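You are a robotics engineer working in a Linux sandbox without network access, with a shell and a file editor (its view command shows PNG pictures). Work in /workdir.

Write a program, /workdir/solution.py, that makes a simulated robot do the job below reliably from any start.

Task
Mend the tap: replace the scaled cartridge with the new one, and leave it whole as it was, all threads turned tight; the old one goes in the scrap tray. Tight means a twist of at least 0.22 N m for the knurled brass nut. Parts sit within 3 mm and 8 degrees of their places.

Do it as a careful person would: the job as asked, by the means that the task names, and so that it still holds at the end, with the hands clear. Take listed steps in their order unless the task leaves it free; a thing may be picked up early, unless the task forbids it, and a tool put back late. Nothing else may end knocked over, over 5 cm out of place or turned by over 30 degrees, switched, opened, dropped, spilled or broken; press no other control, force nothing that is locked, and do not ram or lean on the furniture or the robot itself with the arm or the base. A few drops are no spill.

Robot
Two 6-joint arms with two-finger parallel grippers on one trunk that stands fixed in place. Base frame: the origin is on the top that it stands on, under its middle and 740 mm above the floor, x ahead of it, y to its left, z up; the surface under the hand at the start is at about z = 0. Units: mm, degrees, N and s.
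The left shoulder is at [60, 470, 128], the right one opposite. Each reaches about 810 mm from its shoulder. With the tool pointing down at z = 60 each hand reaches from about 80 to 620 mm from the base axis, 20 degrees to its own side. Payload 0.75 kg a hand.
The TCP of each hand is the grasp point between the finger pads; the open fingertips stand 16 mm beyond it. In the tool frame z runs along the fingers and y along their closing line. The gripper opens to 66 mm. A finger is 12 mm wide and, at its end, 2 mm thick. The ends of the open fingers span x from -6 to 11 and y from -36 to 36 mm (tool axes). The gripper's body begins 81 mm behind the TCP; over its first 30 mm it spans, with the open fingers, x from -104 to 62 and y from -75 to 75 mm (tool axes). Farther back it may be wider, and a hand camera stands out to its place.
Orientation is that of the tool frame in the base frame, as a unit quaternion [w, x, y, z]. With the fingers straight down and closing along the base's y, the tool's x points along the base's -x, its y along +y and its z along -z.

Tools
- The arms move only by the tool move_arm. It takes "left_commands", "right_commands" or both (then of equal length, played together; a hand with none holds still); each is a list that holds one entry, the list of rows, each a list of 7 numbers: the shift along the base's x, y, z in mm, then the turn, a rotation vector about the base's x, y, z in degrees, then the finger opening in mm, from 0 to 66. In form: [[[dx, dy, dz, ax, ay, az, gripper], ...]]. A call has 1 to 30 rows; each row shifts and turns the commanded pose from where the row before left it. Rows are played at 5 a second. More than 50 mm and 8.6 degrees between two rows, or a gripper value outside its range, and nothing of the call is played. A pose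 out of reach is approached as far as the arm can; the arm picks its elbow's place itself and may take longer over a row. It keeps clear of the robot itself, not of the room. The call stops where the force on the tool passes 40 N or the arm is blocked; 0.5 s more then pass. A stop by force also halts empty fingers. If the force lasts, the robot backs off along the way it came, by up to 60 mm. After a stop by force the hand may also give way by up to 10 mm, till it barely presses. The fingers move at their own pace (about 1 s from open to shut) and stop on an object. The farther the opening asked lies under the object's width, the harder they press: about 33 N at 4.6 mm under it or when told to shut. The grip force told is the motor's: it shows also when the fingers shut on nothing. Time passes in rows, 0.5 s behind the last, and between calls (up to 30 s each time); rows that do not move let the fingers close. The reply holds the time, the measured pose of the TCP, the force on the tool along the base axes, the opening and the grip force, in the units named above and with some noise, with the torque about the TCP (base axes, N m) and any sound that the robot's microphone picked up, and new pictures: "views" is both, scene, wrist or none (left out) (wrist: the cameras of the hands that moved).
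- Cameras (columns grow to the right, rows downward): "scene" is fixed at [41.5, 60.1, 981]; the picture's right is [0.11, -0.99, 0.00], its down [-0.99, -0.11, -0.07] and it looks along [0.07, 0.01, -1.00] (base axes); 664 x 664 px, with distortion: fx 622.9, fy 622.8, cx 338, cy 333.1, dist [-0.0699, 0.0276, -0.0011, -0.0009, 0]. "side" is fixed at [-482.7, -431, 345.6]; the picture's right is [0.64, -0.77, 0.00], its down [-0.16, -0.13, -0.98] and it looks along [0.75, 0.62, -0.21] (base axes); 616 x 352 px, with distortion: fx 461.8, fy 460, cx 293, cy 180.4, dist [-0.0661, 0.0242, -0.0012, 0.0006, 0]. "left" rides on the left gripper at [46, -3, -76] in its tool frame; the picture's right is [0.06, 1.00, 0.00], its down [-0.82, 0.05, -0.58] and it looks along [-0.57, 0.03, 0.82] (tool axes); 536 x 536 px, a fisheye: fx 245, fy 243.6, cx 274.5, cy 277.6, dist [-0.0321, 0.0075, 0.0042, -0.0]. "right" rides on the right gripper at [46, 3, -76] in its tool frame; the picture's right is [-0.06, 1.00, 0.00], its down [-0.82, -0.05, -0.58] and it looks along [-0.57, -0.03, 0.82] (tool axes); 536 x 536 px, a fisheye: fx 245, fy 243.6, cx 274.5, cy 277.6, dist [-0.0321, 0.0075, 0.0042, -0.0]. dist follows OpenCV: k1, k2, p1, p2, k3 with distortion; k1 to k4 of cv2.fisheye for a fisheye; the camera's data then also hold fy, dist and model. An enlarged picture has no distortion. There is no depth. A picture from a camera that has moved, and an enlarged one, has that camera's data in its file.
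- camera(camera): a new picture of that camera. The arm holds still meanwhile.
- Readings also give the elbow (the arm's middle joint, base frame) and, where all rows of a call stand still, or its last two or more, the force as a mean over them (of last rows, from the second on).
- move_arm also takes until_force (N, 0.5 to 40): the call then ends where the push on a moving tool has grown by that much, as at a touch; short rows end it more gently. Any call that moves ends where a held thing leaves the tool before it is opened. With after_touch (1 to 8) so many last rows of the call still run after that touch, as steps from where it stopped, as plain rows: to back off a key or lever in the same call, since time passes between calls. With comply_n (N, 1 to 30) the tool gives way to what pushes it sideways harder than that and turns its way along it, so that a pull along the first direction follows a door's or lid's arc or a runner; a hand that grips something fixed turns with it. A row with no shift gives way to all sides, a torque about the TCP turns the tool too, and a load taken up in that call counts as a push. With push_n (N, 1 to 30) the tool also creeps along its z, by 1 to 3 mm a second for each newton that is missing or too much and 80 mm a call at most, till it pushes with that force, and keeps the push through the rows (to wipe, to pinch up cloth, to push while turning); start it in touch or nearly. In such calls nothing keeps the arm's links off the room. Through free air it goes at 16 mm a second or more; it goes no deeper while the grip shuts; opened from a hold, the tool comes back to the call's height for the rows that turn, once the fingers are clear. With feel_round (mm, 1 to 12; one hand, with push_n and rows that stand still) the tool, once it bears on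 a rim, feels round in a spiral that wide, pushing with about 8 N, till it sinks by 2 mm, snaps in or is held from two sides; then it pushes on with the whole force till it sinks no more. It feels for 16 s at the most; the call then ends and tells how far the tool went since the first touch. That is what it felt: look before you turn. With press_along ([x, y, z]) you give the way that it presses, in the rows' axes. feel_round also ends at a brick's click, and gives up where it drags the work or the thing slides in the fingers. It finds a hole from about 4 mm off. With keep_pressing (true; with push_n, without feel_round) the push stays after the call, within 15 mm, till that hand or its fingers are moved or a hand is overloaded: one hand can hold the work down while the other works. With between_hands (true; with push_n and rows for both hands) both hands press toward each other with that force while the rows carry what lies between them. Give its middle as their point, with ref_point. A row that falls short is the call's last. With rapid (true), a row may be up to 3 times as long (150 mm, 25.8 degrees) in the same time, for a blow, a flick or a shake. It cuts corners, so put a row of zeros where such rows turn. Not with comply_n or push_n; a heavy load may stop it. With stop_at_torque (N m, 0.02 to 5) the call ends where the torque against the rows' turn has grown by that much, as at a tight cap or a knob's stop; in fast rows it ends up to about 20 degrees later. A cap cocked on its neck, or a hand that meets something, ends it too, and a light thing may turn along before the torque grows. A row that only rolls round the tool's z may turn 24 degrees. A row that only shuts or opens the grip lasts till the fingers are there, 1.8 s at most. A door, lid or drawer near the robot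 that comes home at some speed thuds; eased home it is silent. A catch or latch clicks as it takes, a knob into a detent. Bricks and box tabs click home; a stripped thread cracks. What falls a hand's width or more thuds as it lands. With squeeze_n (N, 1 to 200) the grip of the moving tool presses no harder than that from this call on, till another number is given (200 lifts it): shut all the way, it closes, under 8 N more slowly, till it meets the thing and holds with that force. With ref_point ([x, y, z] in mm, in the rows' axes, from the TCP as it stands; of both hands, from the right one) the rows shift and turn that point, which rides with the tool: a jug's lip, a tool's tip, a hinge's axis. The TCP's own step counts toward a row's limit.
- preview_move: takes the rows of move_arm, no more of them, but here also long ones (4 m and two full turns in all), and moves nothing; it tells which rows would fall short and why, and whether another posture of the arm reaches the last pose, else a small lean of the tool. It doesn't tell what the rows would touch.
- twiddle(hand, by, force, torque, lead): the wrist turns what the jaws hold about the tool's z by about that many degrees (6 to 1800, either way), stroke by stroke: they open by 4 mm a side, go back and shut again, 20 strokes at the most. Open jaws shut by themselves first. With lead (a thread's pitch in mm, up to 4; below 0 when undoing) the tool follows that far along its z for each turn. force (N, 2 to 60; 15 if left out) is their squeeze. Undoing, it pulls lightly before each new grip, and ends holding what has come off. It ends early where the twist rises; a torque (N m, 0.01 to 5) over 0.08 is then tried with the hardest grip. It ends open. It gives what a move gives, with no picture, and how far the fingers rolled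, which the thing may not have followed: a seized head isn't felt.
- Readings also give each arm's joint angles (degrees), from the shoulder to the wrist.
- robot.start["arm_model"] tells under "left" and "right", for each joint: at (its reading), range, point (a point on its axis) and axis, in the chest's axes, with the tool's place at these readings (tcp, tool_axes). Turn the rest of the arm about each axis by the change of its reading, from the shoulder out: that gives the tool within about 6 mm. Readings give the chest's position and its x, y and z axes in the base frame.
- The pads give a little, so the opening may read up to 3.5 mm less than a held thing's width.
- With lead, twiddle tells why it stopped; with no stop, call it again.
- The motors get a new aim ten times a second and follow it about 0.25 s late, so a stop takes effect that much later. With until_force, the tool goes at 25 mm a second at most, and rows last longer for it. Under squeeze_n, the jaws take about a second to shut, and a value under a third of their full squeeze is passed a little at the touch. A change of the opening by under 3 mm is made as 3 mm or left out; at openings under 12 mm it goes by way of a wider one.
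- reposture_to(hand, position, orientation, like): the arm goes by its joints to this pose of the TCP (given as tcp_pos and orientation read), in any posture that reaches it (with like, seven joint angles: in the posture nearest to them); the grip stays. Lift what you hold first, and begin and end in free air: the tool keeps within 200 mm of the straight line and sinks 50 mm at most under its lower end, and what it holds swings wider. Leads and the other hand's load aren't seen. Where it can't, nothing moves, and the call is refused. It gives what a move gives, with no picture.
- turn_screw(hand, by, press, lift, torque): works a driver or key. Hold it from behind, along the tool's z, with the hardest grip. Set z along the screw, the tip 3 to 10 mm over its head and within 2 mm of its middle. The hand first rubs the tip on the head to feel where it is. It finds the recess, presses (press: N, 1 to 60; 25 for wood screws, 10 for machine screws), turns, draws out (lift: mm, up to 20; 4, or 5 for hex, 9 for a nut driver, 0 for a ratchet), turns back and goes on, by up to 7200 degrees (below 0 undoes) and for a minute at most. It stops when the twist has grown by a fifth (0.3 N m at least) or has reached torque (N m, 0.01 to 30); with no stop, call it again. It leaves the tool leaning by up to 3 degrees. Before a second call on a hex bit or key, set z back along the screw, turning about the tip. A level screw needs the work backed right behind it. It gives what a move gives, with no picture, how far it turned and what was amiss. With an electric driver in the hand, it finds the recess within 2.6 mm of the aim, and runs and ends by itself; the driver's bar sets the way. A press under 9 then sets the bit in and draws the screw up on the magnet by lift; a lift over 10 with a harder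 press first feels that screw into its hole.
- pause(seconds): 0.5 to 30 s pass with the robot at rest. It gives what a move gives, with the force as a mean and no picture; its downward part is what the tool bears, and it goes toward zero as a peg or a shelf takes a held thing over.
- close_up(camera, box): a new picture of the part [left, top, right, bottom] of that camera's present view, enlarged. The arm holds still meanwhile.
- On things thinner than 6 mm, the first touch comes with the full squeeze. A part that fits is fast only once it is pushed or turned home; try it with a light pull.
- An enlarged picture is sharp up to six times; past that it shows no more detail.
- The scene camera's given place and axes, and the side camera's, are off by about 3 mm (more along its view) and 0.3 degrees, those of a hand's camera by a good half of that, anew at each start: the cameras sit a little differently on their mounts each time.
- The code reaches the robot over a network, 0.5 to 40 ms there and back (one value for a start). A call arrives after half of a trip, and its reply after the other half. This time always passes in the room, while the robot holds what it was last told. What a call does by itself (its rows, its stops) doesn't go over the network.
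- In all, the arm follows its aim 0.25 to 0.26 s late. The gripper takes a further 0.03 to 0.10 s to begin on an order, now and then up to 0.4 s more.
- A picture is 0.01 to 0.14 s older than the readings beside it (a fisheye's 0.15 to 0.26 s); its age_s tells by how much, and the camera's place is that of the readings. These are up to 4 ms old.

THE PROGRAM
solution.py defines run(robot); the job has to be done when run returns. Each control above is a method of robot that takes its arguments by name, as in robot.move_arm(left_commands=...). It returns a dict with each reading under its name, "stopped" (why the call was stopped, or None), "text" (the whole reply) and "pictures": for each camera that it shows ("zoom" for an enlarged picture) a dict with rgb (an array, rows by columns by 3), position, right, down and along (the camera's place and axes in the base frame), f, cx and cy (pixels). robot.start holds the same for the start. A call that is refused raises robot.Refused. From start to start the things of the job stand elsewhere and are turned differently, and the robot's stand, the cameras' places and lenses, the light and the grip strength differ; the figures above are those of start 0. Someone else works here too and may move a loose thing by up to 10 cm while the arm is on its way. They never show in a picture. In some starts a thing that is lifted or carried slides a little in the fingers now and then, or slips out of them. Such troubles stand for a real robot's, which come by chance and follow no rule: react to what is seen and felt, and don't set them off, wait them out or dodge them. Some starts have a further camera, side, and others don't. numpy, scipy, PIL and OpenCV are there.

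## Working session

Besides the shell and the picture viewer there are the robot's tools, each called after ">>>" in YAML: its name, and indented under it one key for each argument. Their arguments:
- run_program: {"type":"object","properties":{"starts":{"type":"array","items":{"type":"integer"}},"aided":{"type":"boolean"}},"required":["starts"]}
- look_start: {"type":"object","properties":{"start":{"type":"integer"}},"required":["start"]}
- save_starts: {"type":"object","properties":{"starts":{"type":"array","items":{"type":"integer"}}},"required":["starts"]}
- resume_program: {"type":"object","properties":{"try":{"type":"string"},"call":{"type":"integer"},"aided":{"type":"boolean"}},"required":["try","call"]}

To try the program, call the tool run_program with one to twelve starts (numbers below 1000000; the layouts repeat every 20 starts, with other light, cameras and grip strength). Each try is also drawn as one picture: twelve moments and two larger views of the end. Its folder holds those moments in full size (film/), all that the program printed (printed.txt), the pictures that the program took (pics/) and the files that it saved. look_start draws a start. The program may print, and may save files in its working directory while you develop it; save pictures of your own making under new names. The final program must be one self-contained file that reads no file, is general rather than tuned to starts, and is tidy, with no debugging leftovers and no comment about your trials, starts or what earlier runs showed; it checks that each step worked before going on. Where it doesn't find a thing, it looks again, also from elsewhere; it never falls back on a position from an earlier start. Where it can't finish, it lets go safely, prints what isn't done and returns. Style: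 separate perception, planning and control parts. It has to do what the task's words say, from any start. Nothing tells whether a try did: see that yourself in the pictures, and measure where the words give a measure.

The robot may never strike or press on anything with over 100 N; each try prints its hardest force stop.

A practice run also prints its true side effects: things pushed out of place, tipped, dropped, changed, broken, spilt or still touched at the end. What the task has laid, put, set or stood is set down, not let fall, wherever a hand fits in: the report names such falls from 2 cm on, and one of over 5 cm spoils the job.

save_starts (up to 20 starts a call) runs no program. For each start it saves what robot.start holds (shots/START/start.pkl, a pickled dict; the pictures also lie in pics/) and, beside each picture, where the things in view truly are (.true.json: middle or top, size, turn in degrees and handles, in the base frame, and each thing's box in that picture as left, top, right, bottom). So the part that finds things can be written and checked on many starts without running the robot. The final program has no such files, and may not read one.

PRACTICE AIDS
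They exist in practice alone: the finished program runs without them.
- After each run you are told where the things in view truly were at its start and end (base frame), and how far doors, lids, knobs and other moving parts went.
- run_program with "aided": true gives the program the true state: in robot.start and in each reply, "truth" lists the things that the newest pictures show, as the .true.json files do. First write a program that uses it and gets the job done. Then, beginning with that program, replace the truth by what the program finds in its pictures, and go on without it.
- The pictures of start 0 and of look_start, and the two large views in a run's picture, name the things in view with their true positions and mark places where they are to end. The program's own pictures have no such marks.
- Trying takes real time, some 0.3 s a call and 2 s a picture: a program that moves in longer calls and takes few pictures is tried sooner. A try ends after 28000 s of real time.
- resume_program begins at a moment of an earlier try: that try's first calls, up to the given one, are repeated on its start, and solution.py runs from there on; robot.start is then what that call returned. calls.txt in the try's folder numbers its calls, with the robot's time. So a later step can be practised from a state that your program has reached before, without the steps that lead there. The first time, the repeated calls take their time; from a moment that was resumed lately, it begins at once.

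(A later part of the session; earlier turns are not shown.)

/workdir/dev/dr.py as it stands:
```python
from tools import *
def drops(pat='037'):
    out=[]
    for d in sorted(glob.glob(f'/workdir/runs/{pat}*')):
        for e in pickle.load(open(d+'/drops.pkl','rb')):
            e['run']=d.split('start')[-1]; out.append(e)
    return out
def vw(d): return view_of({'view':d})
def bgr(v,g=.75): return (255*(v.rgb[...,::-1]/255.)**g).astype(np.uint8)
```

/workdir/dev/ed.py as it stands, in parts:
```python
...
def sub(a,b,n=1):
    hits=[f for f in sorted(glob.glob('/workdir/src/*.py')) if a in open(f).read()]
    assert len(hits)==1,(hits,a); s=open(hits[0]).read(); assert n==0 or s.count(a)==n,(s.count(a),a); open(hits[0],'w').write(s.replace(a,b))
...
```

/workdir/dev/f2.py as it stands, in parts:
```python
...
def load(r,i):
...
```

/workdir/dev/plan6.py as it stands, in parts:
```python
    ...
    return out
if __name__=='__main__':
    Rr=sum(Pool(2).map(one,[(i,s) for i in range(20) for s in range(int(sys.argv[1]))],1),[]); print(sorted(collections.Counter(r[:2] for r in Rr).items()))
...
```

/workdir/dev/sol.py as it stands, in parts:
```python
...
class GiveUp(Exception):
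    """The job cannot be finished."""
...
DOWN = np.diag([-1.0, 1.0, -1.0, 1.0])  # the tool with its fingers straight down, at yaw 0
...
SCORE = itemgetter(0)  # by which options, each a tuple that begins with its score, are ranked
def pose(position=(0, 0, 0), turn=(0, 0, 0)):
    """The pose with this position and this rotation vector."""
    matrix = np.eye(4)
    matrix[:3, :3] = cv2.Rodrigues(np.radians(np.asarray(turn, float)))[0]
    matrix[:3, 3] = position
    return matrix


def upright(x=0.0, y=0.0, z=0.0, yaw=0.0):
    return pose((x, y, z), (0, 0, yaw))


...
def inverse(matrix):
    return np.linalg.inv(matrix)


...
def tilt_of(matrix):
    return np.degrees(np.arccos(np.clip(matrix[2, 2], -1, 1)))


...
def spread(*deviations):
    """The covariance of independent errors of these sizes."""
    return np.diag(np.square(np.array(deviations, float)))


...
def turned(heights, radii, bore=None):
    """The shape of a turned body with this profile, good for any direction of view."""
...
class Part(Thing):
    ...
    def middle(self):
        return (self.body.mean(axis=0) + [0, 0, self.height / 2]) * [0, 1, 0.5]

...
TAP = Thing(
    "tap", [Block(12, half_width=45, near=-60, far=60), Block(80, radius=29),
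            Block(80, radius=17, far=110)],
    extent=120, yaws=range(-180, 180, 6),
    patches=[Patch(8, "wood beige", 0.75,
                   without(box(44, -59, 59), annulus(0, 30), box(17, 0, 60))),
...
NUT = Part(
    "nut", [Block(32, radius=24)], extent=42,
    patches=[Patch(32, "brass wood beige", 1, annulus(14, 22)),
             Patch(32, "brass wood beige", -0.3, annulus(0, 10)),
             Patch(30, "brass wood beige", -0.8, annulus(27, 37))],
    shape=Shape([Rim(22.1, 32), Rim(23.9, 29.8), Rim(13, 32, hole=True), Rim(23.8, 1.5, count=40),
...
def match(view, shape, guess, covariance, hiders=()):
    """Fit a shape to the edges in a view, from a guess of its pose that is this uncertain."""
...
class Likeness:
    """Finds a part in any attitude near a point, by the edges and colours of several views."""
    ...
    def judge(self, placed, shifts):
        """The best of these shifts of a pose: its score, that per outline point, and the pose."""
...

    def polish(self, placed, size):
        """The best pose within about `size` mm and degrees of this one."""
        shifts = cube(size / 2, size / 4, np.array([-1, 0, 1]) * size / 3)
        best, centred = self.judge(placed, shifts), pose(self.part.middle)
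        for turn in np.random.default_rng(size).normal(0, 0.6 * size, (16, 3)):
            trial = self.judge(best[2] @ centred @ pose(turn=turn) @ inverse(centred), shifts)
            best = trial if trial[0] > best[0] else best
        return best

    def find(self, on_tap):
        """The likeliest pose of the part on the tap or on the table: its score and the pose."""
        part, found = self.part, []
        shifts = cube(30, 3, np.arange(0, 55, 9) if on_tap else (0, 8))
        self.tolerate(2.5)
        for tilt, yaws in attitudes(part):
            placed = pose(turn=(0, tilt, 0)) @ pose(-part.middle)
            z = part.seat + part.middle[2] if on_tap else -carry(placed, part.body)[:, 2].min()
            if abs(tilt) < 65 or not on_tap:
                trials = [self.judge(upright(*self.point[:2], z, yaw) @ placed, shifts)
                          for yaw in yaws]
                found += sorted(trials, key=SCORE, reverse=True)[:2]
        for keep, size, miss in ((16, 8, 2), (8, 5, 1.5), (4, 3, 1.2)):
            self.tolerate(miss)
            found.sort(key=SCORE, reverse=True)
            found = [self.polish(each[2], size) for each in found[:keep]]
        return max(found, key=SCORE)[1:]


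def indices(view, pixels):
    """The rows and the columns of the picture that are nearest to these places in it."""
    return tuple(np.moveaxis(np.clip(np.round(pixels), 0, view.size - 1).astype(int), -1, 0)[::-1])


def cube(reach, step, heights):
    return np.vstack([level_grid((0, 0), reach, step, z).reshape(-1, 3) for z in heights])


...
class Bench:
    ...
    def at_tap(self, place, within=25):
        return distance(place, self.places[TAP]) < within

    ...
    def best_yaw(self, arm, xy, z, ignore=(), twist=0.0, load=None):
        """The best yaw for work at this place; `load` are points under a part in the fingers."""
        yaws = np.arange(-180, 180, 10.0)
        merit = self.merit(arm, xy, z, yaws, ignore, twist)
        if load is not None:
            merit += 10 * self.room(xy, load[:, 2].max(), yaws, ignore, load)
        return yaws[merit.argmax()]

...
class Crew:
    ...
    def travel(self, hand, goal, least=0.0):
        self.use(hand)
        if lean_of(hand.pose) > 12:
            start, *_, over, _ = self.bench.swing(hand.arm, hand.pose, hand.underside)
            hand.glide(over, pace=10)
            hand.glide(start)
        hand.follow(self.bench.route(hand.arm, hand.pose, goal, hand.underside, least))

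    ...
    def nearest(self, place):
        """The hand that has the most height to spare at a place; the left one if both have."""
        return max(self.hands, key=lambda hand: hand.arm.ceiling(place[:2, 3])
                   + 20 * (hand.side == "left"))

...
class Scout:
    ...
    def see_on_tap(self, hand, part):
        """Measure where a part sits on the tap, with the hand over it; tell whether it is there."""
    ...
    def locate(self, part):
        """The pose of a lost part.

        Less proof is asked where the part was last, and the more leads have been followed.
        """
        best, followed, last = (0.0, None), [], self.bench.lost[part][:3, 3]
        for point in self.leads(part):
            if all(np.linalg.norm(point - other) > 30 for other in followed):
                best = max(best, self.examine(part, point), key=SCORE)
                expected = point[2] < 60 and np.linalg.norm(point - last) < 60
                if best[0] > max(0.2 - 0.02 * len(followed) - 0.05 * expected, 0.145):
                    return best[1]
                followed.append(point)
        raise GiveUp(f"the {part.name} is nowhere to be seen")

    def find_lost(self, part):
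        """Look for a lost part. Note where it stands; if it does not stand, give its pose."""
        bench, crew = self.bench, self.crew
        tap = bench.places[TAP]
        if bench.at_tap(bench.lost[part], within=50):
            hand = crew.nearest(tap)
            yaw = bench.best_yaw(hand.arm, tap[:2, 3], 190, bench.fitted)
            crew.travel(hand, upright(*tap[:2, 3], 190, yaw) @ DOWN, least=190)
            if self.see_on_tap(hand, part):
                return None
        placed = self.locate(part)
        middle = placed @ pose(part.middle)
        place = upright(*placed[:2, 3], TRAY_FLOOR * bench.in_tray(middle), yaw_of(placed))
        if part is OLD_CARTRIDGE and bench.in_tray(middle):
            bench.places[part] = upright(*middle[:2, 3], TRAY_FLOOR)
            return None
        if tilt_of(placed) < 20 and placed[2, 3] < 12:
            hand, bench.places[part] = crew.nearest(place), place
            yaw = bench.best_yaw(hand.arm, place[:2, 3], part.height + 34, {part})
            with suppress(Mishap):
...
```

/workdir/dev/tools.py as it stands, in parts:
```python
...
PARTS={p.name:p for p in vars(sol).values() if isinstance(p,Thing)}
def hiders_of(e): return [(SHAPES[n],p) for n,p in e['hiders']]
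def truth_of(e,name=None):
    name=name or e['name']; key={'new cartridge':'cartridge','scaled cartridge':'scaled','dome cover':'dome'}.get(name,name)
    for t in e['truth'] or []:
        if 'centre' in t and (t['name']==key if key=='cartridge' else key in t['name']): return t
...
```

```bash
cd /workdir; cat dev/like4.py dev/tools.py dev/dbg.py dev/drop.py dev/ex22.py; ls runs | sed 's/_start.*//' | uniq -c; du -sh runs; df -h /workdir | tail -1
```

```text
from like1 import *
R=pickle.load(open('/tmp/like2.pkl','rb')); S={e['id']:e for e in samples(["038","039","040","042","044"])}
for r in sorted(R,key=lambda r:(r[1],-r[4])):
    e=S[r[0]]; run,st=r[0].split('#')[0].split('.'); L=logs(f'0{run}_start{st}'); 
    d=f'/workdir/runs/0{run}_start{st}'; L={x['n']:x for x in pickle.load(open(d+'/log.pkl','rb'))}
    if L[0]['name']!='leaflet': continue
    b=Bench(); b.scene=view_of(L[0]); b.places[LEAFLET]=L[0]['pose']; b.places[TAP]=hiders_of(e)[0][1]; part=PARTS[e['name']]
    body=carry(r[8],part.body)
    if r[4]>.08: print(r[0],r[1],'GOOD' if r[2] else '-',f"{r[4]:.2f} z{carry(r[8],part.middle)[2]:.0f} paper {b.on_paper(body[None]).mean():.2f} buried {np.mean(b.heights(body[:, :2], -8) > body[:, 2] + 4):.2f}",b.admits(part,r[8]))
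import sys,os,pickle,glob,json; sys.path.insert(0,'/workdir'); sys.path.insert(0,'/workdir/dev')
from sol import *
import sol,mont
np.set_printoptions(precision=2,suppress=True,linewidth=190)
def overlay(view,items,S=1,gamma=.75):
    im=(255*(view.rgb[...,::-1]/255.)**gamma).astype(np.uint8); im=cv2.resize(im,None,fx=S,fy=S,interpolation=cv2.INTER_CUBIC)
    for k,it in enumerate(items):
        shape,placed=it[:2]; hid=it[2] if len(it)>2 else ()
        tc=inverse(view.pose)@placed; P=shape.outline(inverse(tc)[:3,3],[(o,inverse(w)@placed) for o,w in hid])[0]; L=carry(tc,P); L=L[view.shows(L)]
        for u in view.pixels(L): cv2.circle(im,tuple(np.round(((u+.5)*S-.5)*8).astype(int).tolist()),8,[(255,0,255),(0,255,255),(255,255,0)][k%3],-1,cv2.LINE_AA,3)
    return im
def save(ims,cols,size,labels=None,f='b'):
    p=f'/workdir/view/{f}.png'
    if os.path.exists(p): os.remove(p)
    mont.montage(ims,p,cols,size,labels or ['']*len(ims))
def rtool(r,s):
    M=pose(r[s+'_tcp_pos']); M[:3,:3]=Rotation.from_quat(np.roll(r[s+'_orientation'],-1)).as_matrix(); return M
def gfit(build,p0,sig,rounds=((12,(6,4,3,2)),(6,(3,2,1.5)),(3,(1.5,1,1)),(3,(1,.7,.7))),init=None):
    """build(p) -> [(view, shape, placed, hiders)]"""
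    p0=np.array(p0,float); p=p0.copy() if init is None else init.copy(); info=np.diag(1/np.array(sig,float)**2)
    for reach,widths in rounds:
        items=build(p); var=[build(p+1e-3*e) for e in np.eye(len(p))]; rows=[]; own=[]
        for i,(v,sh,pl,hid) in enumerate(items):
            tc=inverse(v.pose)@pl; eye=inverse(tc)[:3,3]
            P,Tn,O,cue=Shape(sh.edges).outline(eye); V=sh.outline(eye,[(o,inverse(w)@pl) for o,w in hid])[0]
            g=np.repeat(np.arange(len(sh.edges)),[len(e.trace(eye)[0]) for e in sh.edges])
            vis=set(map(tuple,V)); ok=np.array([tuple(x) in vis for x in P])&v.shows(carry(tc,P))
            if ok.sum()<3: continue
            f=lambda X:v.pixels(carry(tc,X[ok])); uv=f(P); n=(f(P+.01*Tn)-uv)[:,::-1]*[-1,1]; n/=np.linalg.norm(n,axis=1)[:,None]+1e-12
            n[((f(P+.01*O)-uv)*n).sum(1)<0]*=-1; A=np.zeros((len(uv),len(p)))
            for k,it in enumerate(var):
                v2,s2,p2,_=it[i]
                if np.array_equal(p2,pl) and s2.edges==sh.edges: continue
                t2=inverse(v.pose)@p2; P2=np.concatenate([e.trace(eye)[0] for e in s2.edges]); A[:,k]=((v.pixels(carry(t2,P2[ok]))-uv)*n).sum(1)/1e-3
            rows.append((A,*edges_across(v,uv,n,cue[ok],np.full(len(uv),float(reach))),g[ok],np.full(len(uv),i)))
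        A,pos,st,g,vi=[np.concatenate(x) for x in zip(*rows)]; x=np.zeros(len(p))
        for sg in np.repeat(widths,2):
            l=st*np.exp(-.5*((pos-(A@x)[:,None])/sg)**2); w=l/(l.sum(-1,keepdims=True)+.15)/max(sg,1)**2
            H=A.T@(A*w.sum(1)[:,None])+info; x=np.linalg.solve(H,A.T@(w*pos).sum(1)-info@(p-p0))
        p+=x
    s=l.max(1)
    print('edge support',np.array([s[g==k].mean() if (g==k).any() else -1 for k in range(g.max()+1)])); print('view support',np.array([s[vi==k].mean() for k in np.unique(vi)]))
    return p,np.sqrt(np.diag(np.linalg.inv(H)))
def logs(run):
    out={}
    for e in pickle.load(open(glob.glob(f'/workdir/runs/{run}*')[0]+'/log.pkl','rb')): out[e['n']]=e
    return out
def view_of(e):
    v=View.__new__(View); v.__dict__.update(e['view']); v.rgb=cv2.imdecode(e['view']['rgb'],1); return v
def crop(im,v,P,half,S=1):
    u=np.clip(v.pixels(carry(inverse(v.pose),P))*S,0,im.shape[0]).astype(int); h=int(half*S); im=cv2.copyMakeBorder(im,h,h,h,h,0); return im[u[1]:u[1]+2*h,u[0]:u[0]+2*h]
SHAPES={p.name:p.shape for p in vars(sol).values() if isinstance(p,Part)}; SHAPES['BOARD']=BOARD
PARTS={p.name:p for p in vars(sol).values() if isinstance(p,Thing)}
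def hiders_of(e): return [(SHAPES[n],p) for n,p in e['hiders']]
def truth_of(e,name=None):
    name=name or e['name']; key={'new cartridge':'cartridge','scaled cartridge':'scaled','dome cover':'dome'}.get(name,name)
    for t in e['truth'] or []:
        if 'centre' in t and (t['name']==key if key=='cartridge' else key in t['name']): return t
def refit(entries,shape,p0,sig,half=110,cols=4,zsig=.5,mid=15):
    V=[]
    for e in entries:
        v=view_of(e); t=truth_of(e); g=e['pose'].copy(); hand=e['by']=='see_load'; hid=hiders_of(e)
        if not hand: g=levelled(g)
        g[2,3]=t['foot_top_z'][0]+(.3 if hand else 0)
        cov=spread(1.5,1.5,1,1.5,1.5,1.5) if hand else spread(1.5,1.5,zsig,.3,.3,1.5)
        m=match(v,shape(p0),g,cov,hid); V.append((v,g,cov,hid,m.pose))
    n=len(p0); init=np.r_[p0,np.concatenate([six(inverse(x[1])@x[4]) for x in V])]
    build=lambda p:[(v,shape(p),g@from_six(p[n+6*k:n+6*k+6]),hid) for k,(v,g,c,hid,_) in enumerate(V)]
    p,sd=gfit(build,np.r_[p0,np.zeros(6*len(V))],np.r_[sig,np.concatenate([np.sqrt(np.diag(v[2])) for v in V])],((8,(5,4,3,2)),(5,(3,2,1.5)),(3,(1.5,1,1)),(3,(1,.7,.7))),init)
    print(p[:n],sd[:n]); print(p[n:].reshape(-1,6))
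    return [crop(overlay(v,[(s,m,h)],2),v,carry(m,[0,0,mid]),half,2) for v,s,m,h in build(p)]
def matches(runs,name): return [e for r in runs for e in logs(r).values() if e['kind']=='match' and e['name']==name]
import pickle as _pk, os as _os, time as _time, sys as _sys
np.set_printoptions(precision=1,suppress=True,linewidth=170)
_N={}; _LOG=[]; _ST={'robot':None,'truth':None,'t':0,'calls':0,'n':0}
for _k,_v in list(globals().items()):
    if isinstance(_v,Part): _N[id(_v.shape)]=_N[id(_v.contour)]=_v.name
    elif isinstance(_v,Shape): _N[id(_v)]=_k
def _overlay(view,shape,placed,hid,txt):
    im=(255*(view.rgb[...,::-1]/255.)**.8).astype(np.uint8).copy()
    if shape is not None and placed is not None:
        tc=inverse(view.pose)@placed; P=shape.outline(inverse(tc)[:3,3],[(o,inverse(w)@placed) for o,w in hid])[0]; L=carry(tc,P); L=L[view.shows(L)]
        for u in view.pixels(L): cv2.circle(im,tuple(np.round(u*8).astype(int).tolist()),9,(255,0,255),-1,cv2.LINE_AA,3)
    elif placed is not None:
        u=view.pixels(carry(inverse(view.pose),placed[:3,3])); cv2.circle(im,tuple(np.clip(u,-999,999).astype(int).tolist()),8,(255,0,255),1)
    cv2.putText(im,txt,(4,40),0,.7,(0,255,255),2); _os.makedirs('dbg',exist_ok=True); cv2.imwrite(f"dbg/{_ST['n']:03d}.jpg",im); _ST['n']+=1
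def _vd(view): return dict(rgb=cv2.imencode('.png',view.rgb)[1],**{k:v for k,v in view.__dict__.items() if k not in('rgb','smooth','chroma','shares')})
def _tr(name):
    key={'new cartridge':'cartridge','scaled cartridge':'scaled','dome cover':'dome'}.get(name,name)
    for t in _ST['truth'] or []:
        if 'centre' in t and (t['name']==key if key=='cartridge' else key in t['name'] and key!='tap'): return f" true {t['centre'][:2]} z{t['foot_top_z'][0]} y{t['yaw']} t{t['tilt']}"
    return ''
def _p(M): return f"{M[:3,3]} y{yaw_of(M):.1f} t{tilt_of(M):.1f}"
_match=match
def match(view,shape,guess,cov,hiders=()):
    m=_match(view,shape,guess,cov,hiders); name=_N.get(id(shape),'tap')
    print(f"   #{_ST['n']} t{_ST['t']:.0f} match {name} s{m.support:.2f} {_p(m.pose)} d{six(inverse(guess)@m.pose)}{_tr(name)}")
    _LOG.append(dict(n=_ST['n'],kind='match',name=name,view=_vd(view),guess=guess,cov=cov,pose=m.pose,support=m.support,hiders=[(_N.get(id(s)),p) for s,p in hiders],truth=_ST['truth'],by=_sys._getframe(1).f_code.co_name))
    _overlay(view,shape,m.pose,hiders,f"{name} {m.support:.2f}"); return m
_search=search
def search(view,thing,centre,reach,*a,**k):
    s,p=_search(view,thing,centre,reach,*a,**k)
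    print(f"   #{_ST['n']} t{_ST['t']:.0f} search {thing.name} ({view.lens},{reach}) s{s:.2f} {p is not None and _p(p)}{_tr(thing.name)}")
    _LOG.append(dict(n=_ST['n'],kind='search',name=thing.name,view=_vd(view),centre=centre,reach=reach,pose=p,score=s,truth=_ST['truth']))
    _overlay(view,None,p,(),f"{thing.name} {s:.2f}"); return s,p
_find=Likeness.find
def _dfind(self,on_tap):
    s,p=_find(self,on_tap)
    print(f"   #{_ST['n']} t{_ST['t']:.0f} !! likeness {self.part.name} at {self.point} s{s:.2f} mid{carry(p,self.part.middle)} t{tilt_of(p):.0f}{_tr(self.part.name)}")
    _LOG.append(dict(n=_ST['n'],kind='likeness',name=self.part.name,views=[_vd(v) for v in self.views],point=self.point,pose=p,score=s,hiders=[(_N.get(id(a)),b) for a,b in self.hiders],truth=_ST['truth']))
    _overlay(self.views[0],self.part.contour,p,self.hiders,f"like {self.part.name} {s:.2f}"); return s,p
Likeness.find=_dfind
_swing=Crew.swing_in
def _dswing(self,hand,ways):
    t=_swing(self,hand,ways); print(f"    c{_ST['calls']} t{_ST['t']:.0f} !! swing_in {hand.side} "+('NONE' if t is None else f"{t[:3,3]} y{yaw_of(t):.0f} lean{lean_of(t):.0f}"+(f" left{tilt_of(t@hand.held):.0f}" if hand.load else ''))); return t
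Crew.swing_in=_dswing
_can=Hand.can_follow
def _dcan(self,poses):
    r=_can(self,poses)
    if not r: print('    !! preview:',_REC[-1][1]['text'][:200])
    return r
Hand.can_follow=_dcan
_lug=find_lug
def find_lug(view,placed):
    r=_lug(view,placed); print(f"   lug {r is not None and yaw_of(r):.0f}{_tr('new cartridge')}"); return r
_cal=Arm.calibrate
def _calibrate(self,view,seen,tap,dev):
    _cal(self,view,seen,tap,dev); p=self.tap; r,into,w=self.sightings[-1]
    res=[carry(into@inverse(self.forward(r+self.offsets)@self.mount)@p,[0,0,110])-[0,0,110] for r,into,w in self.sightings]
    print('   cal',self.offsets,six(inverse(self.given_mount)@self.finger_mount)[:3],six(inverse(self.finger_mount)@self.mount)[:3],_p(p),'res',res[-1],f'{np.abs(res).max():.1f}'); return p
Arm.calibrate=_calibrate
def _wrap(cls,name):
    f=getattr(cls,name)
    def g(self,*a,**k):
        c=_ST['calls']
        try: return f(self,*a,**k)
        finally:
            ex=f" under {(self.pose@self.held)[:3,3]}" if self.load else ''
            if name=='settle': ex=f" miss {step_between(self.pose,a[0])}"
            print(f"    c{_ST['calls']} {name}{[round(float(x),1) for x in a if np.isscalar(x)] or ''} x{_ST['calls']-c} {self.pose[:3,3]} y{yaw_of(self.pose):.0f} o{self.opening} M{-self.torque:.2f}{ex}")
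    setattr(cls,name,g)
for _n in('settle','touch_down','stir','roll','set_fingers'): _wrap(Hand,_n)
def _pack(rep):
    rep=dict(rep); rep['pictures']={k:{**p,'rgb':cv2.imencode('.png',p['rgb'])[1]} for k,p in (rep.get('pictures') or {}).items()}; return rep
def _unpack(rep):
    rep=dict(rep); rep['pictures']={k:{**p,'rgb':cv2.imdecode(p['rgb'],1)} for k,p in rep['pictures'].items()}; return rep
_REC=[]
class _Robot:
    def __init__(s,r):
        s.r=r; s.start=r.start; s.Refused=r.Refused; s.old=[]; s.f=open('trace.txt','w',buffering=1)
        if _RESUME:
            s.old=_pk.load(open(_RESUME[0],'rb'))[:_RESUME[1]+1]; s.start=_unpack(s.old[0][1])
            if s.old[-1][0]=='move_arm': s.old[-1]=('move_arm',_pack({**s.old[-1][1],**r.start,'pictures':{}}))
        _REC.append(('start',_pack(s.start)))
    def __getattr__(s,n):
        def f(**k):
            _ST['calls']+=1; c=_ST['calls']
            if c<len(s.old):
                assert s.old[c][0]==n,(c,n,s.old[c][0]); rep=_unpack(s.old[c][1])
            else: rep=getattr(s.r,n)(**k)
            _REC.append((n,_pack(rep))); _ST['t']=rep.get('time',_ST['t'])
            if rep.get('pictures'): _ST['truth']=rep.get('truth')
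            o={a:b for a,b in k.items() if 'commands' not in a}
            for h in('left','right'):
                if h+'_commands' in k and n=='move_arm':
                    R=np.array(k[h+'_commands'][0]); print(f"c{c} t{_ST['t']} {h[0]} n{len(R)} {R.sum(0)[:6]} w{R[-1,6]:.0f} {o or ''} -> {np.array(rep[h+'_tcp_pos'])} F{np.array(rep[h+'_wrist_force'])} Mz{rep[h+'_wrist_torque'][2]} o{rep[h+'_opening']} {rep.get('stopped') or ''} {rep.get('heard') or ''}",file=s.f)
            if rep.get('stopped') or rep.get('heard'): print(f"    c{c} t{_ST['t']} !! {rep.get('stopped')} / {rep.get('heard')}",o)
            return rep
        return f
_run=run
def run(robot):
    out=_sys.stdout; _sys.stdout=open('log.txt','w',buffering=1)
    try: _run(_Robot(robot))
    except Exception:
        import traceback; traceback.print_exc(file=_sys.stdout)
    finally:
        _sys.stdout=out; _pk.dump(_LOG,open('log.pkl','wb')); _pk.dump(_REC,open('replies.pkl','wb'))
        L=open('log.txt').read().splitlines(); S=[l for l in L if not l.startswith('   ') and (l.startswith(' ') or not l.startswith(('take','fit','put','find','move')))]
        print('\n'.join(S[-12:]))
_attempt0=Mender.attempt
def _dattempt(self,step):
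    try: return _attempt0(self,step)
    except GiveUp: raise
    except Exception:
        import traceback; traceback.print_exc(file=_sys.stdout); raise
Mender.attempt=_dattempt

# forced drops (practice only): _DROP[part] = list of sideways distances at which it is let go
_DROP={}; _FROM={}
_send=Hand.send
def _dropping_send(self,steps,**options):
    part=self.load
    if not part or self.width>0 or options or not _DROP.get(part):
        _FROM.pop(self.side,None) if not part else None
        return _send(self,steps,**options)
    origin=_FROM.setdefault(self.side,self.pose[:3,3].copy())
    path=self.pose[:3,3]+np.cumsum(np.array(steps)[:,:3],axis=0)
    d=_DROP[part][0]; far=np.flatnonzero((np.linalg.norm(path[:,:2]-origin[:2],axis=1)>d if d>0 else path[:,2]-origin[2]>-d)&(path[:,2]>origin[2]-60)&(len(steps)>3))
    if not len(far): return _send(self,steps,**options)
    k=int(far[0]); _DROP[part].pop(0); _FROM.pop(self.side)
    rows=[[*map(float,s),0.0 if i<k else min(part.width+14,66.)] for i,s in enumerate(steps[:k+3])]
    self.robot.move_arm(**{f"{self.side}_commands":[rows]})
    _send(self,[STILL]*3); print(f"    c{_ST['calls']} !! forced drop of {part.name}: the held thing left the tool")
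    self.reply={**self.reply,'stopped':'forced: the held thing left the tool'}
    return 'forced: the held thing left the tool'
Hand.send=_dropping_send
def _rng(robot): return np.random.default_rng(int(robot.start['pictures']['scene']['rgb'].astype(int).sum()))

_attempt=Mender.attempt; _PLAN={}
def _att(self,step):
    if not _PLAN:
        rng=_rng(self.scout.robot); _PLAN['i']=-1
        _PLAN['d']={int(i):(rng.uniform(5,70) if rng.random()<.7 else -rng.uniform(15,50)) for i in rng.choice(np.arange(1,11),3,replace=False)}
    _PLAN['i']+=1; i=_PLAN['i']; _DROP.clear()
    if i in _PLAN['d']: _DROP[[0,*COVERS,OLD_CARTRIDGE,NEW_CARTRIDGE,*COVERS[::-1]][i]]=[_PLAN['d'][i]]
    return _attempt(self,step)
Mender.attempt=_att
      1 002
      1 003
      1 004
      1 005
      1 006
      1 007
      1 008
      1 009
      1 010
      1 011
      1 012
      1 013
      1 014
      1 015
      1 016
      1 017
      1 018
      1 019
      1 020
      1 021
      6 022
      1 023
      1 024
      1 025
      1 026
      1 027
      1 028
      1 029
      1 030
      6 031
      3 032
      1 033
      8 034
     12 035
      1 036
     12 037
      4 038
      1 039
      4 040
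     12 041
      8 042
      1 043
      8 044
      6 045
      8 046
     12 047
      1 048
      4 049
     12 050
      4 051
     12 052
      8 053
     12 054
     12 055
     12 056
     12 057
      1 058
      1 059
     12 060
     12 061
     10 062
22G	runs
/dev/vda        252G   24G   58G  29% /
```

```bash
cd /workdir/dev; cat > c7.py <<'EOF'
from dr import *
out=[]
for d in sorted(glob.glob('/workdir/runs/0[3-6]*')):
    if not os.path.exists(d+'/log.txt') or 'likeness' not in open(d+'/log.txt').read(): continue
    txt=open(d+'/log.txt').read()
    if 'likeness nut' not in txt and 'likeness dome' not in txt: continue
    k=0
    for e in pickle.load(open(d+'/log.pkl','rb')):
        if e['kind']=='likeness' and e['name'] in('nut','dome cover') and e['score']>.13:
            k+=1
            if k>8: break
            e['id']=os.path.basename(d)[:3]+'.'+d.split('start')[-1]+'#'+str(e['n']); out.append(e)
pickle.dump(out,open('/tmp/flip.pkl','wb')); print(len(out))
for e in out:
    t=truth_of(e); print(e['id'],e['name'],round(e['score'],2),round(tilt_of(e['pose'])),t and t['tilt'])
EOF
time python c7.py
```

```text
76
038.7#23 dome cover 0.3 16 16
040.11#103 dome cover 0.27 1 0
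040.2#101 nut 0.35 2 0
040.5#35 nut 0.23 178 180
040.5#36 nut 0.26 12 180
040.5#38 nut 0.14 100 90
040.5#39 nut 0.43 47 90
040.5#41 nut 0.23 107 90
040.5#42 nut 0.25 86 90
040.5#51 nut 0.21 107 90
040.5#52 nut 0.18 106 90
040.7#21 dome cover 0.31 29 29
040.7#23 dome cover 0.28 1 0
040.7#36 nut 0.21 106 None
040.7#37 nut 0.23 1 None
040.7#46 nut 0.21 106 None
040.7#47 nut 0.22 84 None
040.7#55 nut 0.19 106 None
040.7#56 nut 0.18 106 None
041.13#20 dome cover 0.23 0 0
041.34#70 nut 0.2 1 0
042.40#21 dome cover 0.22 0 0
042.40#23 dome cover 0.16 0 0
042.40#73 nut 0.2 1 0
042.40#84 dome cover 0.15 1 0
042.41#21 dome cover 0.22 29 29
042.41#23 dome cover 0.2 1 0
042.44#28 nut 0.23 1 0
042.44#30 nut 0.2 3 0
042.44#125 dome cover 0.19 1 0
042.47#142 nut 0.16 6 0
042.55#151 dome cover 0.2 0 0
043.43#111 dome cover 0.21 0 0
046.70#90 nut 0.42 3 0
046.75#126 nut 0.43 4 0
046.77#112 nut 0.44 4 0
049.82#145 nut 0.41 3 None
051.92#92 dome cover 0.41 1 None
053.105#30 nut 0.45 1 None
053.20#98 nut 0.4 2 None
053.33#106 nut 0.26 1 None
054.117#84 dome cover 0.39 1 None
054.123#84 nut 0.36 178 None
054.123#86 nut 0.35 95 None
054.123#88 nut 0.45 8 None
056.143#20 dome cover 0.43 1 None
057.155#123 nut 0.17 96 None
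059.155#123 nut 0.17 97 None
059.155#127 nut 0.35 92 None
059.155#129 nut 0.35 179 None
059.155#131 nut 0.34 88 None
059.155#133 nut 0.45 2 None
060.168#83 nut 0.44 1 None
062.20#134 nut 0.38 3 None
062.23#27 dome cover 0.4 30 None
062.23#29 dome cover 0.39 4 None
062.23#146 nut 0.29 5 None
062.23#150 nut 0.3 4 None
062.23#154 nut 0.28 5 None
062.23#158 nut 0.28 2 None
062.23#162 nut 0.28 3 None
062.23#166 nut 0.27 7 None
062.24#116 nut 0.42 2 None
062.25#149 dome cover 0.36 3 None
062.25#153 dome cover 0.4 1 None
062.27#24 dome cover 0.24 112 None
062.27#25 dome cover 0.37 30 None
062.27#27 dome cover 0.41 3 None
062.27#86 dome cover 0.42 1 None
062.29#114 dome cover 0.19 132 None
062.29#117 dome cover 0.25 88 None
062.29#119 dome cover 0.39 1 None
062.30#28 dome cover 0.28 1 None
062.30#30 dome cover 0.39 1 None
062.32#132 dome cover 0.42 0 None
062.33#123 nut 0.41 3 None
real	0m3.412s
user	0m1.146s
sys	0m1.434s
```

```bash
cd /workdir/dev; cat > c8.py <<'EOF'
from dr import *
from multiprocessing import Pool
E=pickle.load(open('/tmp/flip.pkl','rb'))
def f(i):
    e=E[i]; part=PARTS[e['name']]; V=[vw(v) for v in e['views']]; hid=hiders_of(e)
    lk=Likeness(V,part,e['point'],hid)
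    s,P=lk.find(e['point'][2]>60)
    c=pose(part.middle); res=[]
    for Q in (P,P@c@pose(turn=(180,0,0))@inverse(c)):
        r=lk.polish(Q,3) if Q is not P else (0,s,P)
        res.append((r[1],r[2],[match(v,part.contour,r[2],spread(2,2,2,2,2,2),hid).support for v in V]))
    return i,res
if __name__=='__main__':
    cv2.setNumThreads(1)
    R=Pool(2).map(f,range(len(E))); pickle.dump(R,open('/tmp/flipR.pkl','wb'))
    for i,res in R:
        e=E[i]; t=truth_of(e)
        print(e['id'],e['name'][:4],'true',t and t['tilt'],' | '.join(f"t{tilt_of(p):.0f} s{s:.2f} {np.round(m,2)}" for s,p,m in res),'FLIP' if np.mean(res[1][2])>np.mean(res[0][2]) else '')
EOF
time OMP_NUM_THREADS=1 python c8.py
```

```text
Still running in the background as job /tmp/bash_jobs.1000/0286fcf5ba3a (pid 15741).
```

```bash
cat /tmp/bash_jobs.1000/0286fcf5ba3a/stdout /tmp/bash_jobs.1000/0286fcf5ba3a/stderr
```

```text
038.7#23 dome true 16 t16 s0.33 [0.7  0.66] | t164 s0.16 [0.46 0.44] 
040.11#103 dome true 0 t2 s0.40 [0.74 0.7 ] | t170 s0.04 [0.45 0.28] 
040.2#101 nut true 0 t3 s0.47 [0.55 0.61] | t178 s0.29 [0.46 0.5 ] 
040.5#35 nut true 180 t18 s0.27 [0.57 0.49] | t163 s0.17 [0.75 0.51] FLIP
040.5#36 nut true 180 t9 s0.15 [0.51 0.56] | t176 s0.11 [0.64 0.55] FLIP
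040.5#38 nut true 90 t90 s0.38 [0.78 0.8 ] | t89 s0.21 [0.51 0.53] 
040.5#39 nut true 90 t65 s0.10 [0. 0.] | t112 s0.07 [0. 0.] 
040.5#41 nut true 90 t145 s0.04 [0.   0.81] | t29 s0.03 [0. 0.] 
040.5#42 nut true 90 t151 s0.04 [0.   0.64] | t29 s0.04 [0.   0.63] 
040.5#51 nut true 90 t18 s0.06 [0.58 0.59] | t161 s-0.01 [0.72 0.5 ] FLIP
040.5#52 nut true 90 t142 s0.06 [0.   0.61] | t31 s0.04 [0.   0.67] FLIP
040.7#21 dome true 29 t29 s0.39 [0.68 0.69] | t152 s-0.03 [0.31 0.22] 
040.7#23 dome true 0 t1 s0.38 [0.7  0.71] | t173 s0.19 [0.44 0.41] 
040.7#36 nut true None t126 s0.03 [0.75 0.  ] | t56 s0.02 [0.67 0.  ] 
040.7#37 nut true None t11 s0.10 [0.48 0.57] | t166 s0.07 [0.58 0.54] FLIP
040.7#46 nut true None t142 s0.04 [0.71 0.  ] | t36 s-0.02 [0.48 0.  ] 
040.7#47 nut true None t104 s0.11 [0.37 0.91] | t77 s0.01 [0.65 0.73] FLIP
040.7#55 nut true None t103 s0.06 [0.32 0.91] | t77 s-0.01 [0.3  0.71] 
040.7#56 nut true None t105 s0.10 [0.72 0.8 ] | t79 s0.06 [0.59 0.36] 
041.13#20 dome true 0 t1 s0.43 [0.79 0.8 ] | t174 s0.19 [0.43 0.52] 
041.34#70 nut true 0 t9 s0.41 [0.51 0.56] | t172 s0.23 [0.44 0.44] 
042.40#21 dome true 0 t1 s0.28 [0.71 0.7 ] | t178 s0.14 [0.43 0.5 ] 
042.40#23 dome true 0 t4 s0.35 [0.66 0.64] | t175 s0.10 [0.42 0.36] 
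042.40#73 nut true 0 t2 s0.44 [0.54 0.57] | t171 s0.28 [0.5  0.59] 
042.40#84 dome true 0 t1 s0.34 [0.68 0.62] | t173 s0.01 [0.31 0.44] 
042.41#21 dome true 29 t29 s0.41 [0.81 0.73] | t153 s0.15 [0.47 0.53] 
042.41#23 dome true 0 t2 s0.38 [0.78 0.7 ] | t175 s0.11 [0.48 0.32] 
042.44#28 nut true 0 t2 s0.30 [0.65 0.65] | t178 s0.20 [0.48 0.56] 
042.44#30 nut true 0 t1 s0.42 [0.48 0.53] | t176 s0.28 [0.46 0.51] 
042.44#125 dome true 0 t1 s0.37 [0.7  0.72] | t172 s0.16 [0.35 0.42] 
042.47#142 nut true 0 t4 s0.39 [0.5 0.5] | t177 s0.23 [0.48 0.55] FLIP
042.55#151 dome true 0 t1 s0.39 [0.75 0.76] | t179 s0.16 [0.51 0.5 ] 
043.43#111 dome true 0 t1 s0.41 [0.76 0.77] | t175 s0.15 [0.32 0.51] 
046.70#90 nut true 0 t3 s0.42 [0.55 0.53] | t172 s0.26 [0.48 0.46] 
046.75#126 nut true 0 t4 s0.43 [0.59 0.57] | t173 s0.28 [0.48 0.58] 
046.77#112 nut true 0 t4 s0.44 [0.5  0.59] | t178 s0.30 [0.52 0.54] 
049.82#145 nut true None t3 s0.41 [0.54 0.61] | t175 s0.25 [0.44 0.5 ] 
051.92#92 dome true None t1 s0.41 [0.72 0.79] | t175 s0.15 [0.48 0.5 ] 
053.105#30 nut true None t1 s0.45 [0.64 0.54] | t172 s0.26 [0.39 0.51] 
053.20#98 nut true None t2 s0.40 [0.54 0.56] | t177 s0.28 [0.51 0.51] 
053.33#106 nut true None t1 s0.26 [0.62 0.58] | t176 s0.16 [0.51 0.5 ] 
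054.117#84 dome true None t1 s0.39 [0.74 0.76] | t174 s0.14 [0.46 0.38] 
054.123#84 nut true None t178 s0.36 [0.77 0.77] | t2 s0.29 [0.62 0.58] 
054.123#86 nut true None t95 s0.35 [0.66 0.74] | t85 s0.32 [0.66 0.64] 
054.123#88 nut true None t8 s0.45 [0.52 0.57] | t176 s0.29 [0.55 0.49] 
056.143#20 dome true None t1 s0.43 [0.76 0.78] | t179 s0.18 [0.49 0.34] 
057.155#123 nut true None t96 s0.17 [0.61 0.53] | t80 s0.07 [0.48 0.47] 
059.155#123 nut true None t97 s0.17 [0.59 0.45] | t78 s0.05 [0.52 0.47] 
059.155#127 nut true None t92 s0.35 [0.57 0.7 ] | t90 s0.30 [0.79 0.77] FLIP
059.155#129 nut true None t179 s0.35 [0.73 0.74] | t2 s0.23 [0.59 0.61] 
059.155#131 nut true None t88 s0.34 [0.76 0.72] | t90 s0.29 [0.62 0.61] 
059.155#133 nut true None t2 s0.45 [0.59 0.68] | t173 s0.26 [0.48 0.54] 
060.168#83 nut true None t1 s0.44 [0.65 0.54] | t172 s0.28 [0.48 0.41] 
062.20#134 nut true None t3 s0.38 [0.51 0.53] | t172 s0.26 [0.52 0.42] 
062.23#27 dome true None t30 s0.40 [0.62 0.69] | t147 s-0.07 [0.22 0.2 ] 
062.23#29 dome true None t4 s0.39 [0.63 0.61] | t179 s0.19 [0.36 0.35] 
062.23#146 nut true None t5 s0.29 [0.52 0.53] | t174 s0.26 [0.71 0.49] FLIP
062.23#150 nut true None t4 s0.30 [0.58 0.56] | t175 s0.26 [0.74 0.48] FLIP
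062.23#154 nut true None t5 s0.28 [0.56 0.55] | t175 s0.22 [0.73 0.77] FLIP
062.23#158 nut true None t2 s0.28 [0.55 0.55] | t178 s0.23 [0.74 0.71] FLIP
062.23#162 nut true None t3 s0.28 [0.55 0.55] | t174 s0.24 [0.69 0.49] FLIP
062.23#166 nut true None t7 s0.27 [0.54 0.52] | t176 s0.28 [0.74 0.76] FLIP
062.24#116 nut true None t2 s0.42 [0.57 0.55] | t170 s0.26 [0.4  0.55] 
062.25#149 dome true None t3 s0.36 [0.64 0.66] | t175 s0.15 [0.43 0.45] 
062.25#153 dome true None t1 s0.40 [0.67 0.63] | t180 s0.19 [0.34 0.38] 
062.27#24 dome true None t112 s0.24 [0.75 0.76] | t68 s0.14 [0.75 0.59] 
062.27#25 dome true None t30 s0.37 [0.75 0.69] | t150 s0.25 [0.6  0.48] 
062.27#27 dome true None t3 s0.41 [0.76 0.79] | t173 s0.19 [0.36 0.47] 
062.27#86 dome true None t1 s0.42 [0.77 0.79] | t178 s0.19 [0.37 0.45] 
062.29#114 dome true None t132 s0.19 [0.61 0.69] | t38 s-0.12 [0.31 0.32] 
062.29#117 dome true None t88 s0.25 [0.7  0.43] | t91 s0.04 [0.51 0.24] 
062.29#119 dome true None t1 s0.39 [0.7  0.73] | t173 s0.14 [0.45 0.47] 
062.30#28 dome true None t1 s0.28 [0.69 0.69] | t172 s0.12 [0.4  0.39] 
062.30#30 dome true None t1 s0.39 [0.71 0.74] | t177 s0.17 [0.51 0.5 ] 
062.32#132 dome true None t0 s0.42 [0.69 0.74] | t179 s0.20 [0.45 0.55] 
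062.33#123 nut true None t3 s0.41 [0.53 0.51] | t172 s0.27 [0.44 0.43] 

real	13m19.645s
user	24m41.131s
sys	0m12.686s
```

```bash
cd /workdir/dev; cat ed.py; cat > e.py <<'EOF'
from ed import *
sub('''            found = [self.polish(each[2], size) for each in found[:keep]]
        return max(found, key=SCORE)[1:]
''','''            found = [self.polish(each[2], size) for each in found[:keep]]
        best = max(found, key=SCORE)
        return best[1], self.either_end(best) if part is NUT else best[2]

    def either_end(self, best):
        """The pose found, or that with the part's two ends exchanged, whichever fits closer."""
        def closeness(option):
            return option[1] + max(match(view, self.part.contour, option[2], spread(*[2] * 6),
                                         self.hiders).support for view in self.views)

        return max(best, self.polish(self.turned(best[2], (180, 0, 0)), 3), key=closeness)[2]
''')
sub('''        best, centred = self.judge(placed, shifts), pose(self.part.middle)
''','''        best = self.judge(placed, shifts)
''')
sub('''self.judge(best[2] @ centred @ pose(turn=turn) @ inverse(centred), shifts)''','''self.judge(self.turned(best[2], turn), shifts)''')
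sub('''    def polish(self, placed, size):''','''    def turned(self, placed, turn):
        """A pose of the part, turned about its middle."""
        return placed @ pose(self.part.middle, turn) @ pose(-self.part.middle)

    def polish(self, placed, size):''')
sub('''        """The pose of a lost part.

''','''        """The pose of a lost part, or None.

''')
sub('''                followed.append(point)
        raise GiveUp(f"the {part.name} is nowhere to be seen")

    def find_lost(self, part):
        """Look for a lost part. Note where it stands; if it does not stand, give its pose."""
        bench, crew = self.bench, self.crew
        tap = bench.places[TAP]
        if bench.at_tap(bench.lost[part], within=50):
            hand = crew.nearest(tap)
            yaw = bench.best_yaw(hand.arm, tap[:2, 3], 190, bench.fitted)
            crew.travel(hand, upright(*tap[:2, 3], 190, yaw) @ DOWN, least=190)
            if self.see_on_tap(hand, part):
                return None
        placed = self.locate(part)
''','''                followed.append(point)
        return None

    def sits_on_tap(self, part):
        """Take a hand over the tap and tell whether the part is on it."""
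        bench, tap = self.bench, self.bench.places[TAP]
        hand = self.crew.nearest(tap)
        yaw = bench.best_yaw(hand.arm, tap[:2, 3], 190, bench.fitted)
        self.crew.travel(hand, upright(*tap[:2, 3], 190, yaw) @ DOWN, least=190)
        return self.see_on_tap(hand, part)

    def find_lost(self, part):
        """Look for a lost part. Note where it stands; if it does not stand, give its pose."""
        bench, crew = self.bench, self.crew
        if bench.at_tap(bench.lost[part], within=50) and self.sits_on_tap(part):
            return None
        placed = self.locate(part)
        if placed is None:
            if self.sits_on_tap(part):
                return None
            raise GiveUp(f"the {part.name} is nowhere to be seen")
''')
EOF
python e.py; cd ..; awk 'length>100' src/*.py; grep -n "nowhere\|Stopped" runs/062*/log.txt | head; grep -n "likeness nut" runs/062_start23/log.txt | head -2; grep -n -B12 "#146 " runs/062_start23/log.txt | cut -c1-200
```

```text
import glob
def sub(a,b,n=1):
    hits=[f for f in sorted(glob.glob('/workdir/src/*.py')) if a in open(f).read()]
    assert len(hits)==1,(hits,a); s=open(hits[0]).read(); assert n==0 or s.count(a)==n,(s.count(a),a); open(hits[0],'w').write(s.replace(a,b))
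def redo(start,end,new):
    """replace from `start` up to (not including) the next `end`"""
    hits=[f for f in sorted(glob.glob('/workdir/src/*.py')) if start in open(f).read()]
    assert len(hits)==1,(hits,start); s=open(hits[0]).read(); assert s.count(start)==1,start; i=s.index(start); j=s.index(end,i+len(start)) if end else len(s); open(hits[0],'w').write(s[:i]+new+s[j:])
runs/062_start21/log.txt:212:Stopped: the scaled cartridge is nowhere to be seen. Not done: put the scaled cartridge into the scrap tray; fit the new cartridge; fit the ring; fit the nut; fit the dome cover; fit the lever; move the hands clear.
runs/062_start23/log.txt:786:Stopped: it went wrong again and again. Not done: fit the nut; fit the dome cover; fit the lever; move the hands clear.
266:   #146 t580 !! likeness nut at [61.9 95.7 20. ] s0.29 mid[50.6 95.7 23.2] t5
277:   #150 t676 !! likeness nut at [ 87.  114.9  20. ] s0.30 mid[ 77.2 114.9  22.5] t4
254-   #143 t537 match ring s0.85 [218.7  99.2  89. ] y0.4 t0.1 d[ 0.9 -0.6 -1.  -0.1  0.  -0. ]
255-fit the nut
256-   #144 t543 search nut (None,25) s0.70 [101.1 101.    0.1] y-0.0 t0.0
257-   #145 t543 match nut s0.70 [ 99.6 100.9  -0.2] y-23.1 t0.3 d[-1.3 -0.7 -0.3  0.  -0.3 -0. ]
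258-    c297 settle x1 [ 98.5 101.7  66.5] y157 o65.7 M0.05 miss [ 1.1 -0.8 -0.7  0.1 -0.1  0.2]
259-    c301 settle x3 [ 99.6 100.3  26.5] y157 o65.7 M-0.04 miss [ 0.1  0.6  0.3 -0.3 -0.3 -0.1]
260-    c302 set_fingers[0.0] x1 [ 98.8 100.6  26.8] y157 o46.1 M0.01 under [ 98.7 100.8  -0.2]
261-    c304 t556.7 !! None / thud {}
262-    c305 !! forced drop of nut: the held thing left the tool
263-  the left arm stopped: forced: the held thing left the tool
264-    c306 set_fingers[0.0] x1 [161.9  99.7 168.9] y-84 o0.0 M-0.01 under [161.9  99.6 141.9]
265-    c308 set_fingers[20.0] x1 [162.3  99.7 171.5] y-84 o20.0 M-0.06 under [162.4  99.6 144.5]
266:   #146 t580 !! likeness nut at [61.9 95.7 20. ] s0.29 mid[50.6 95.7 23.2] t5
```

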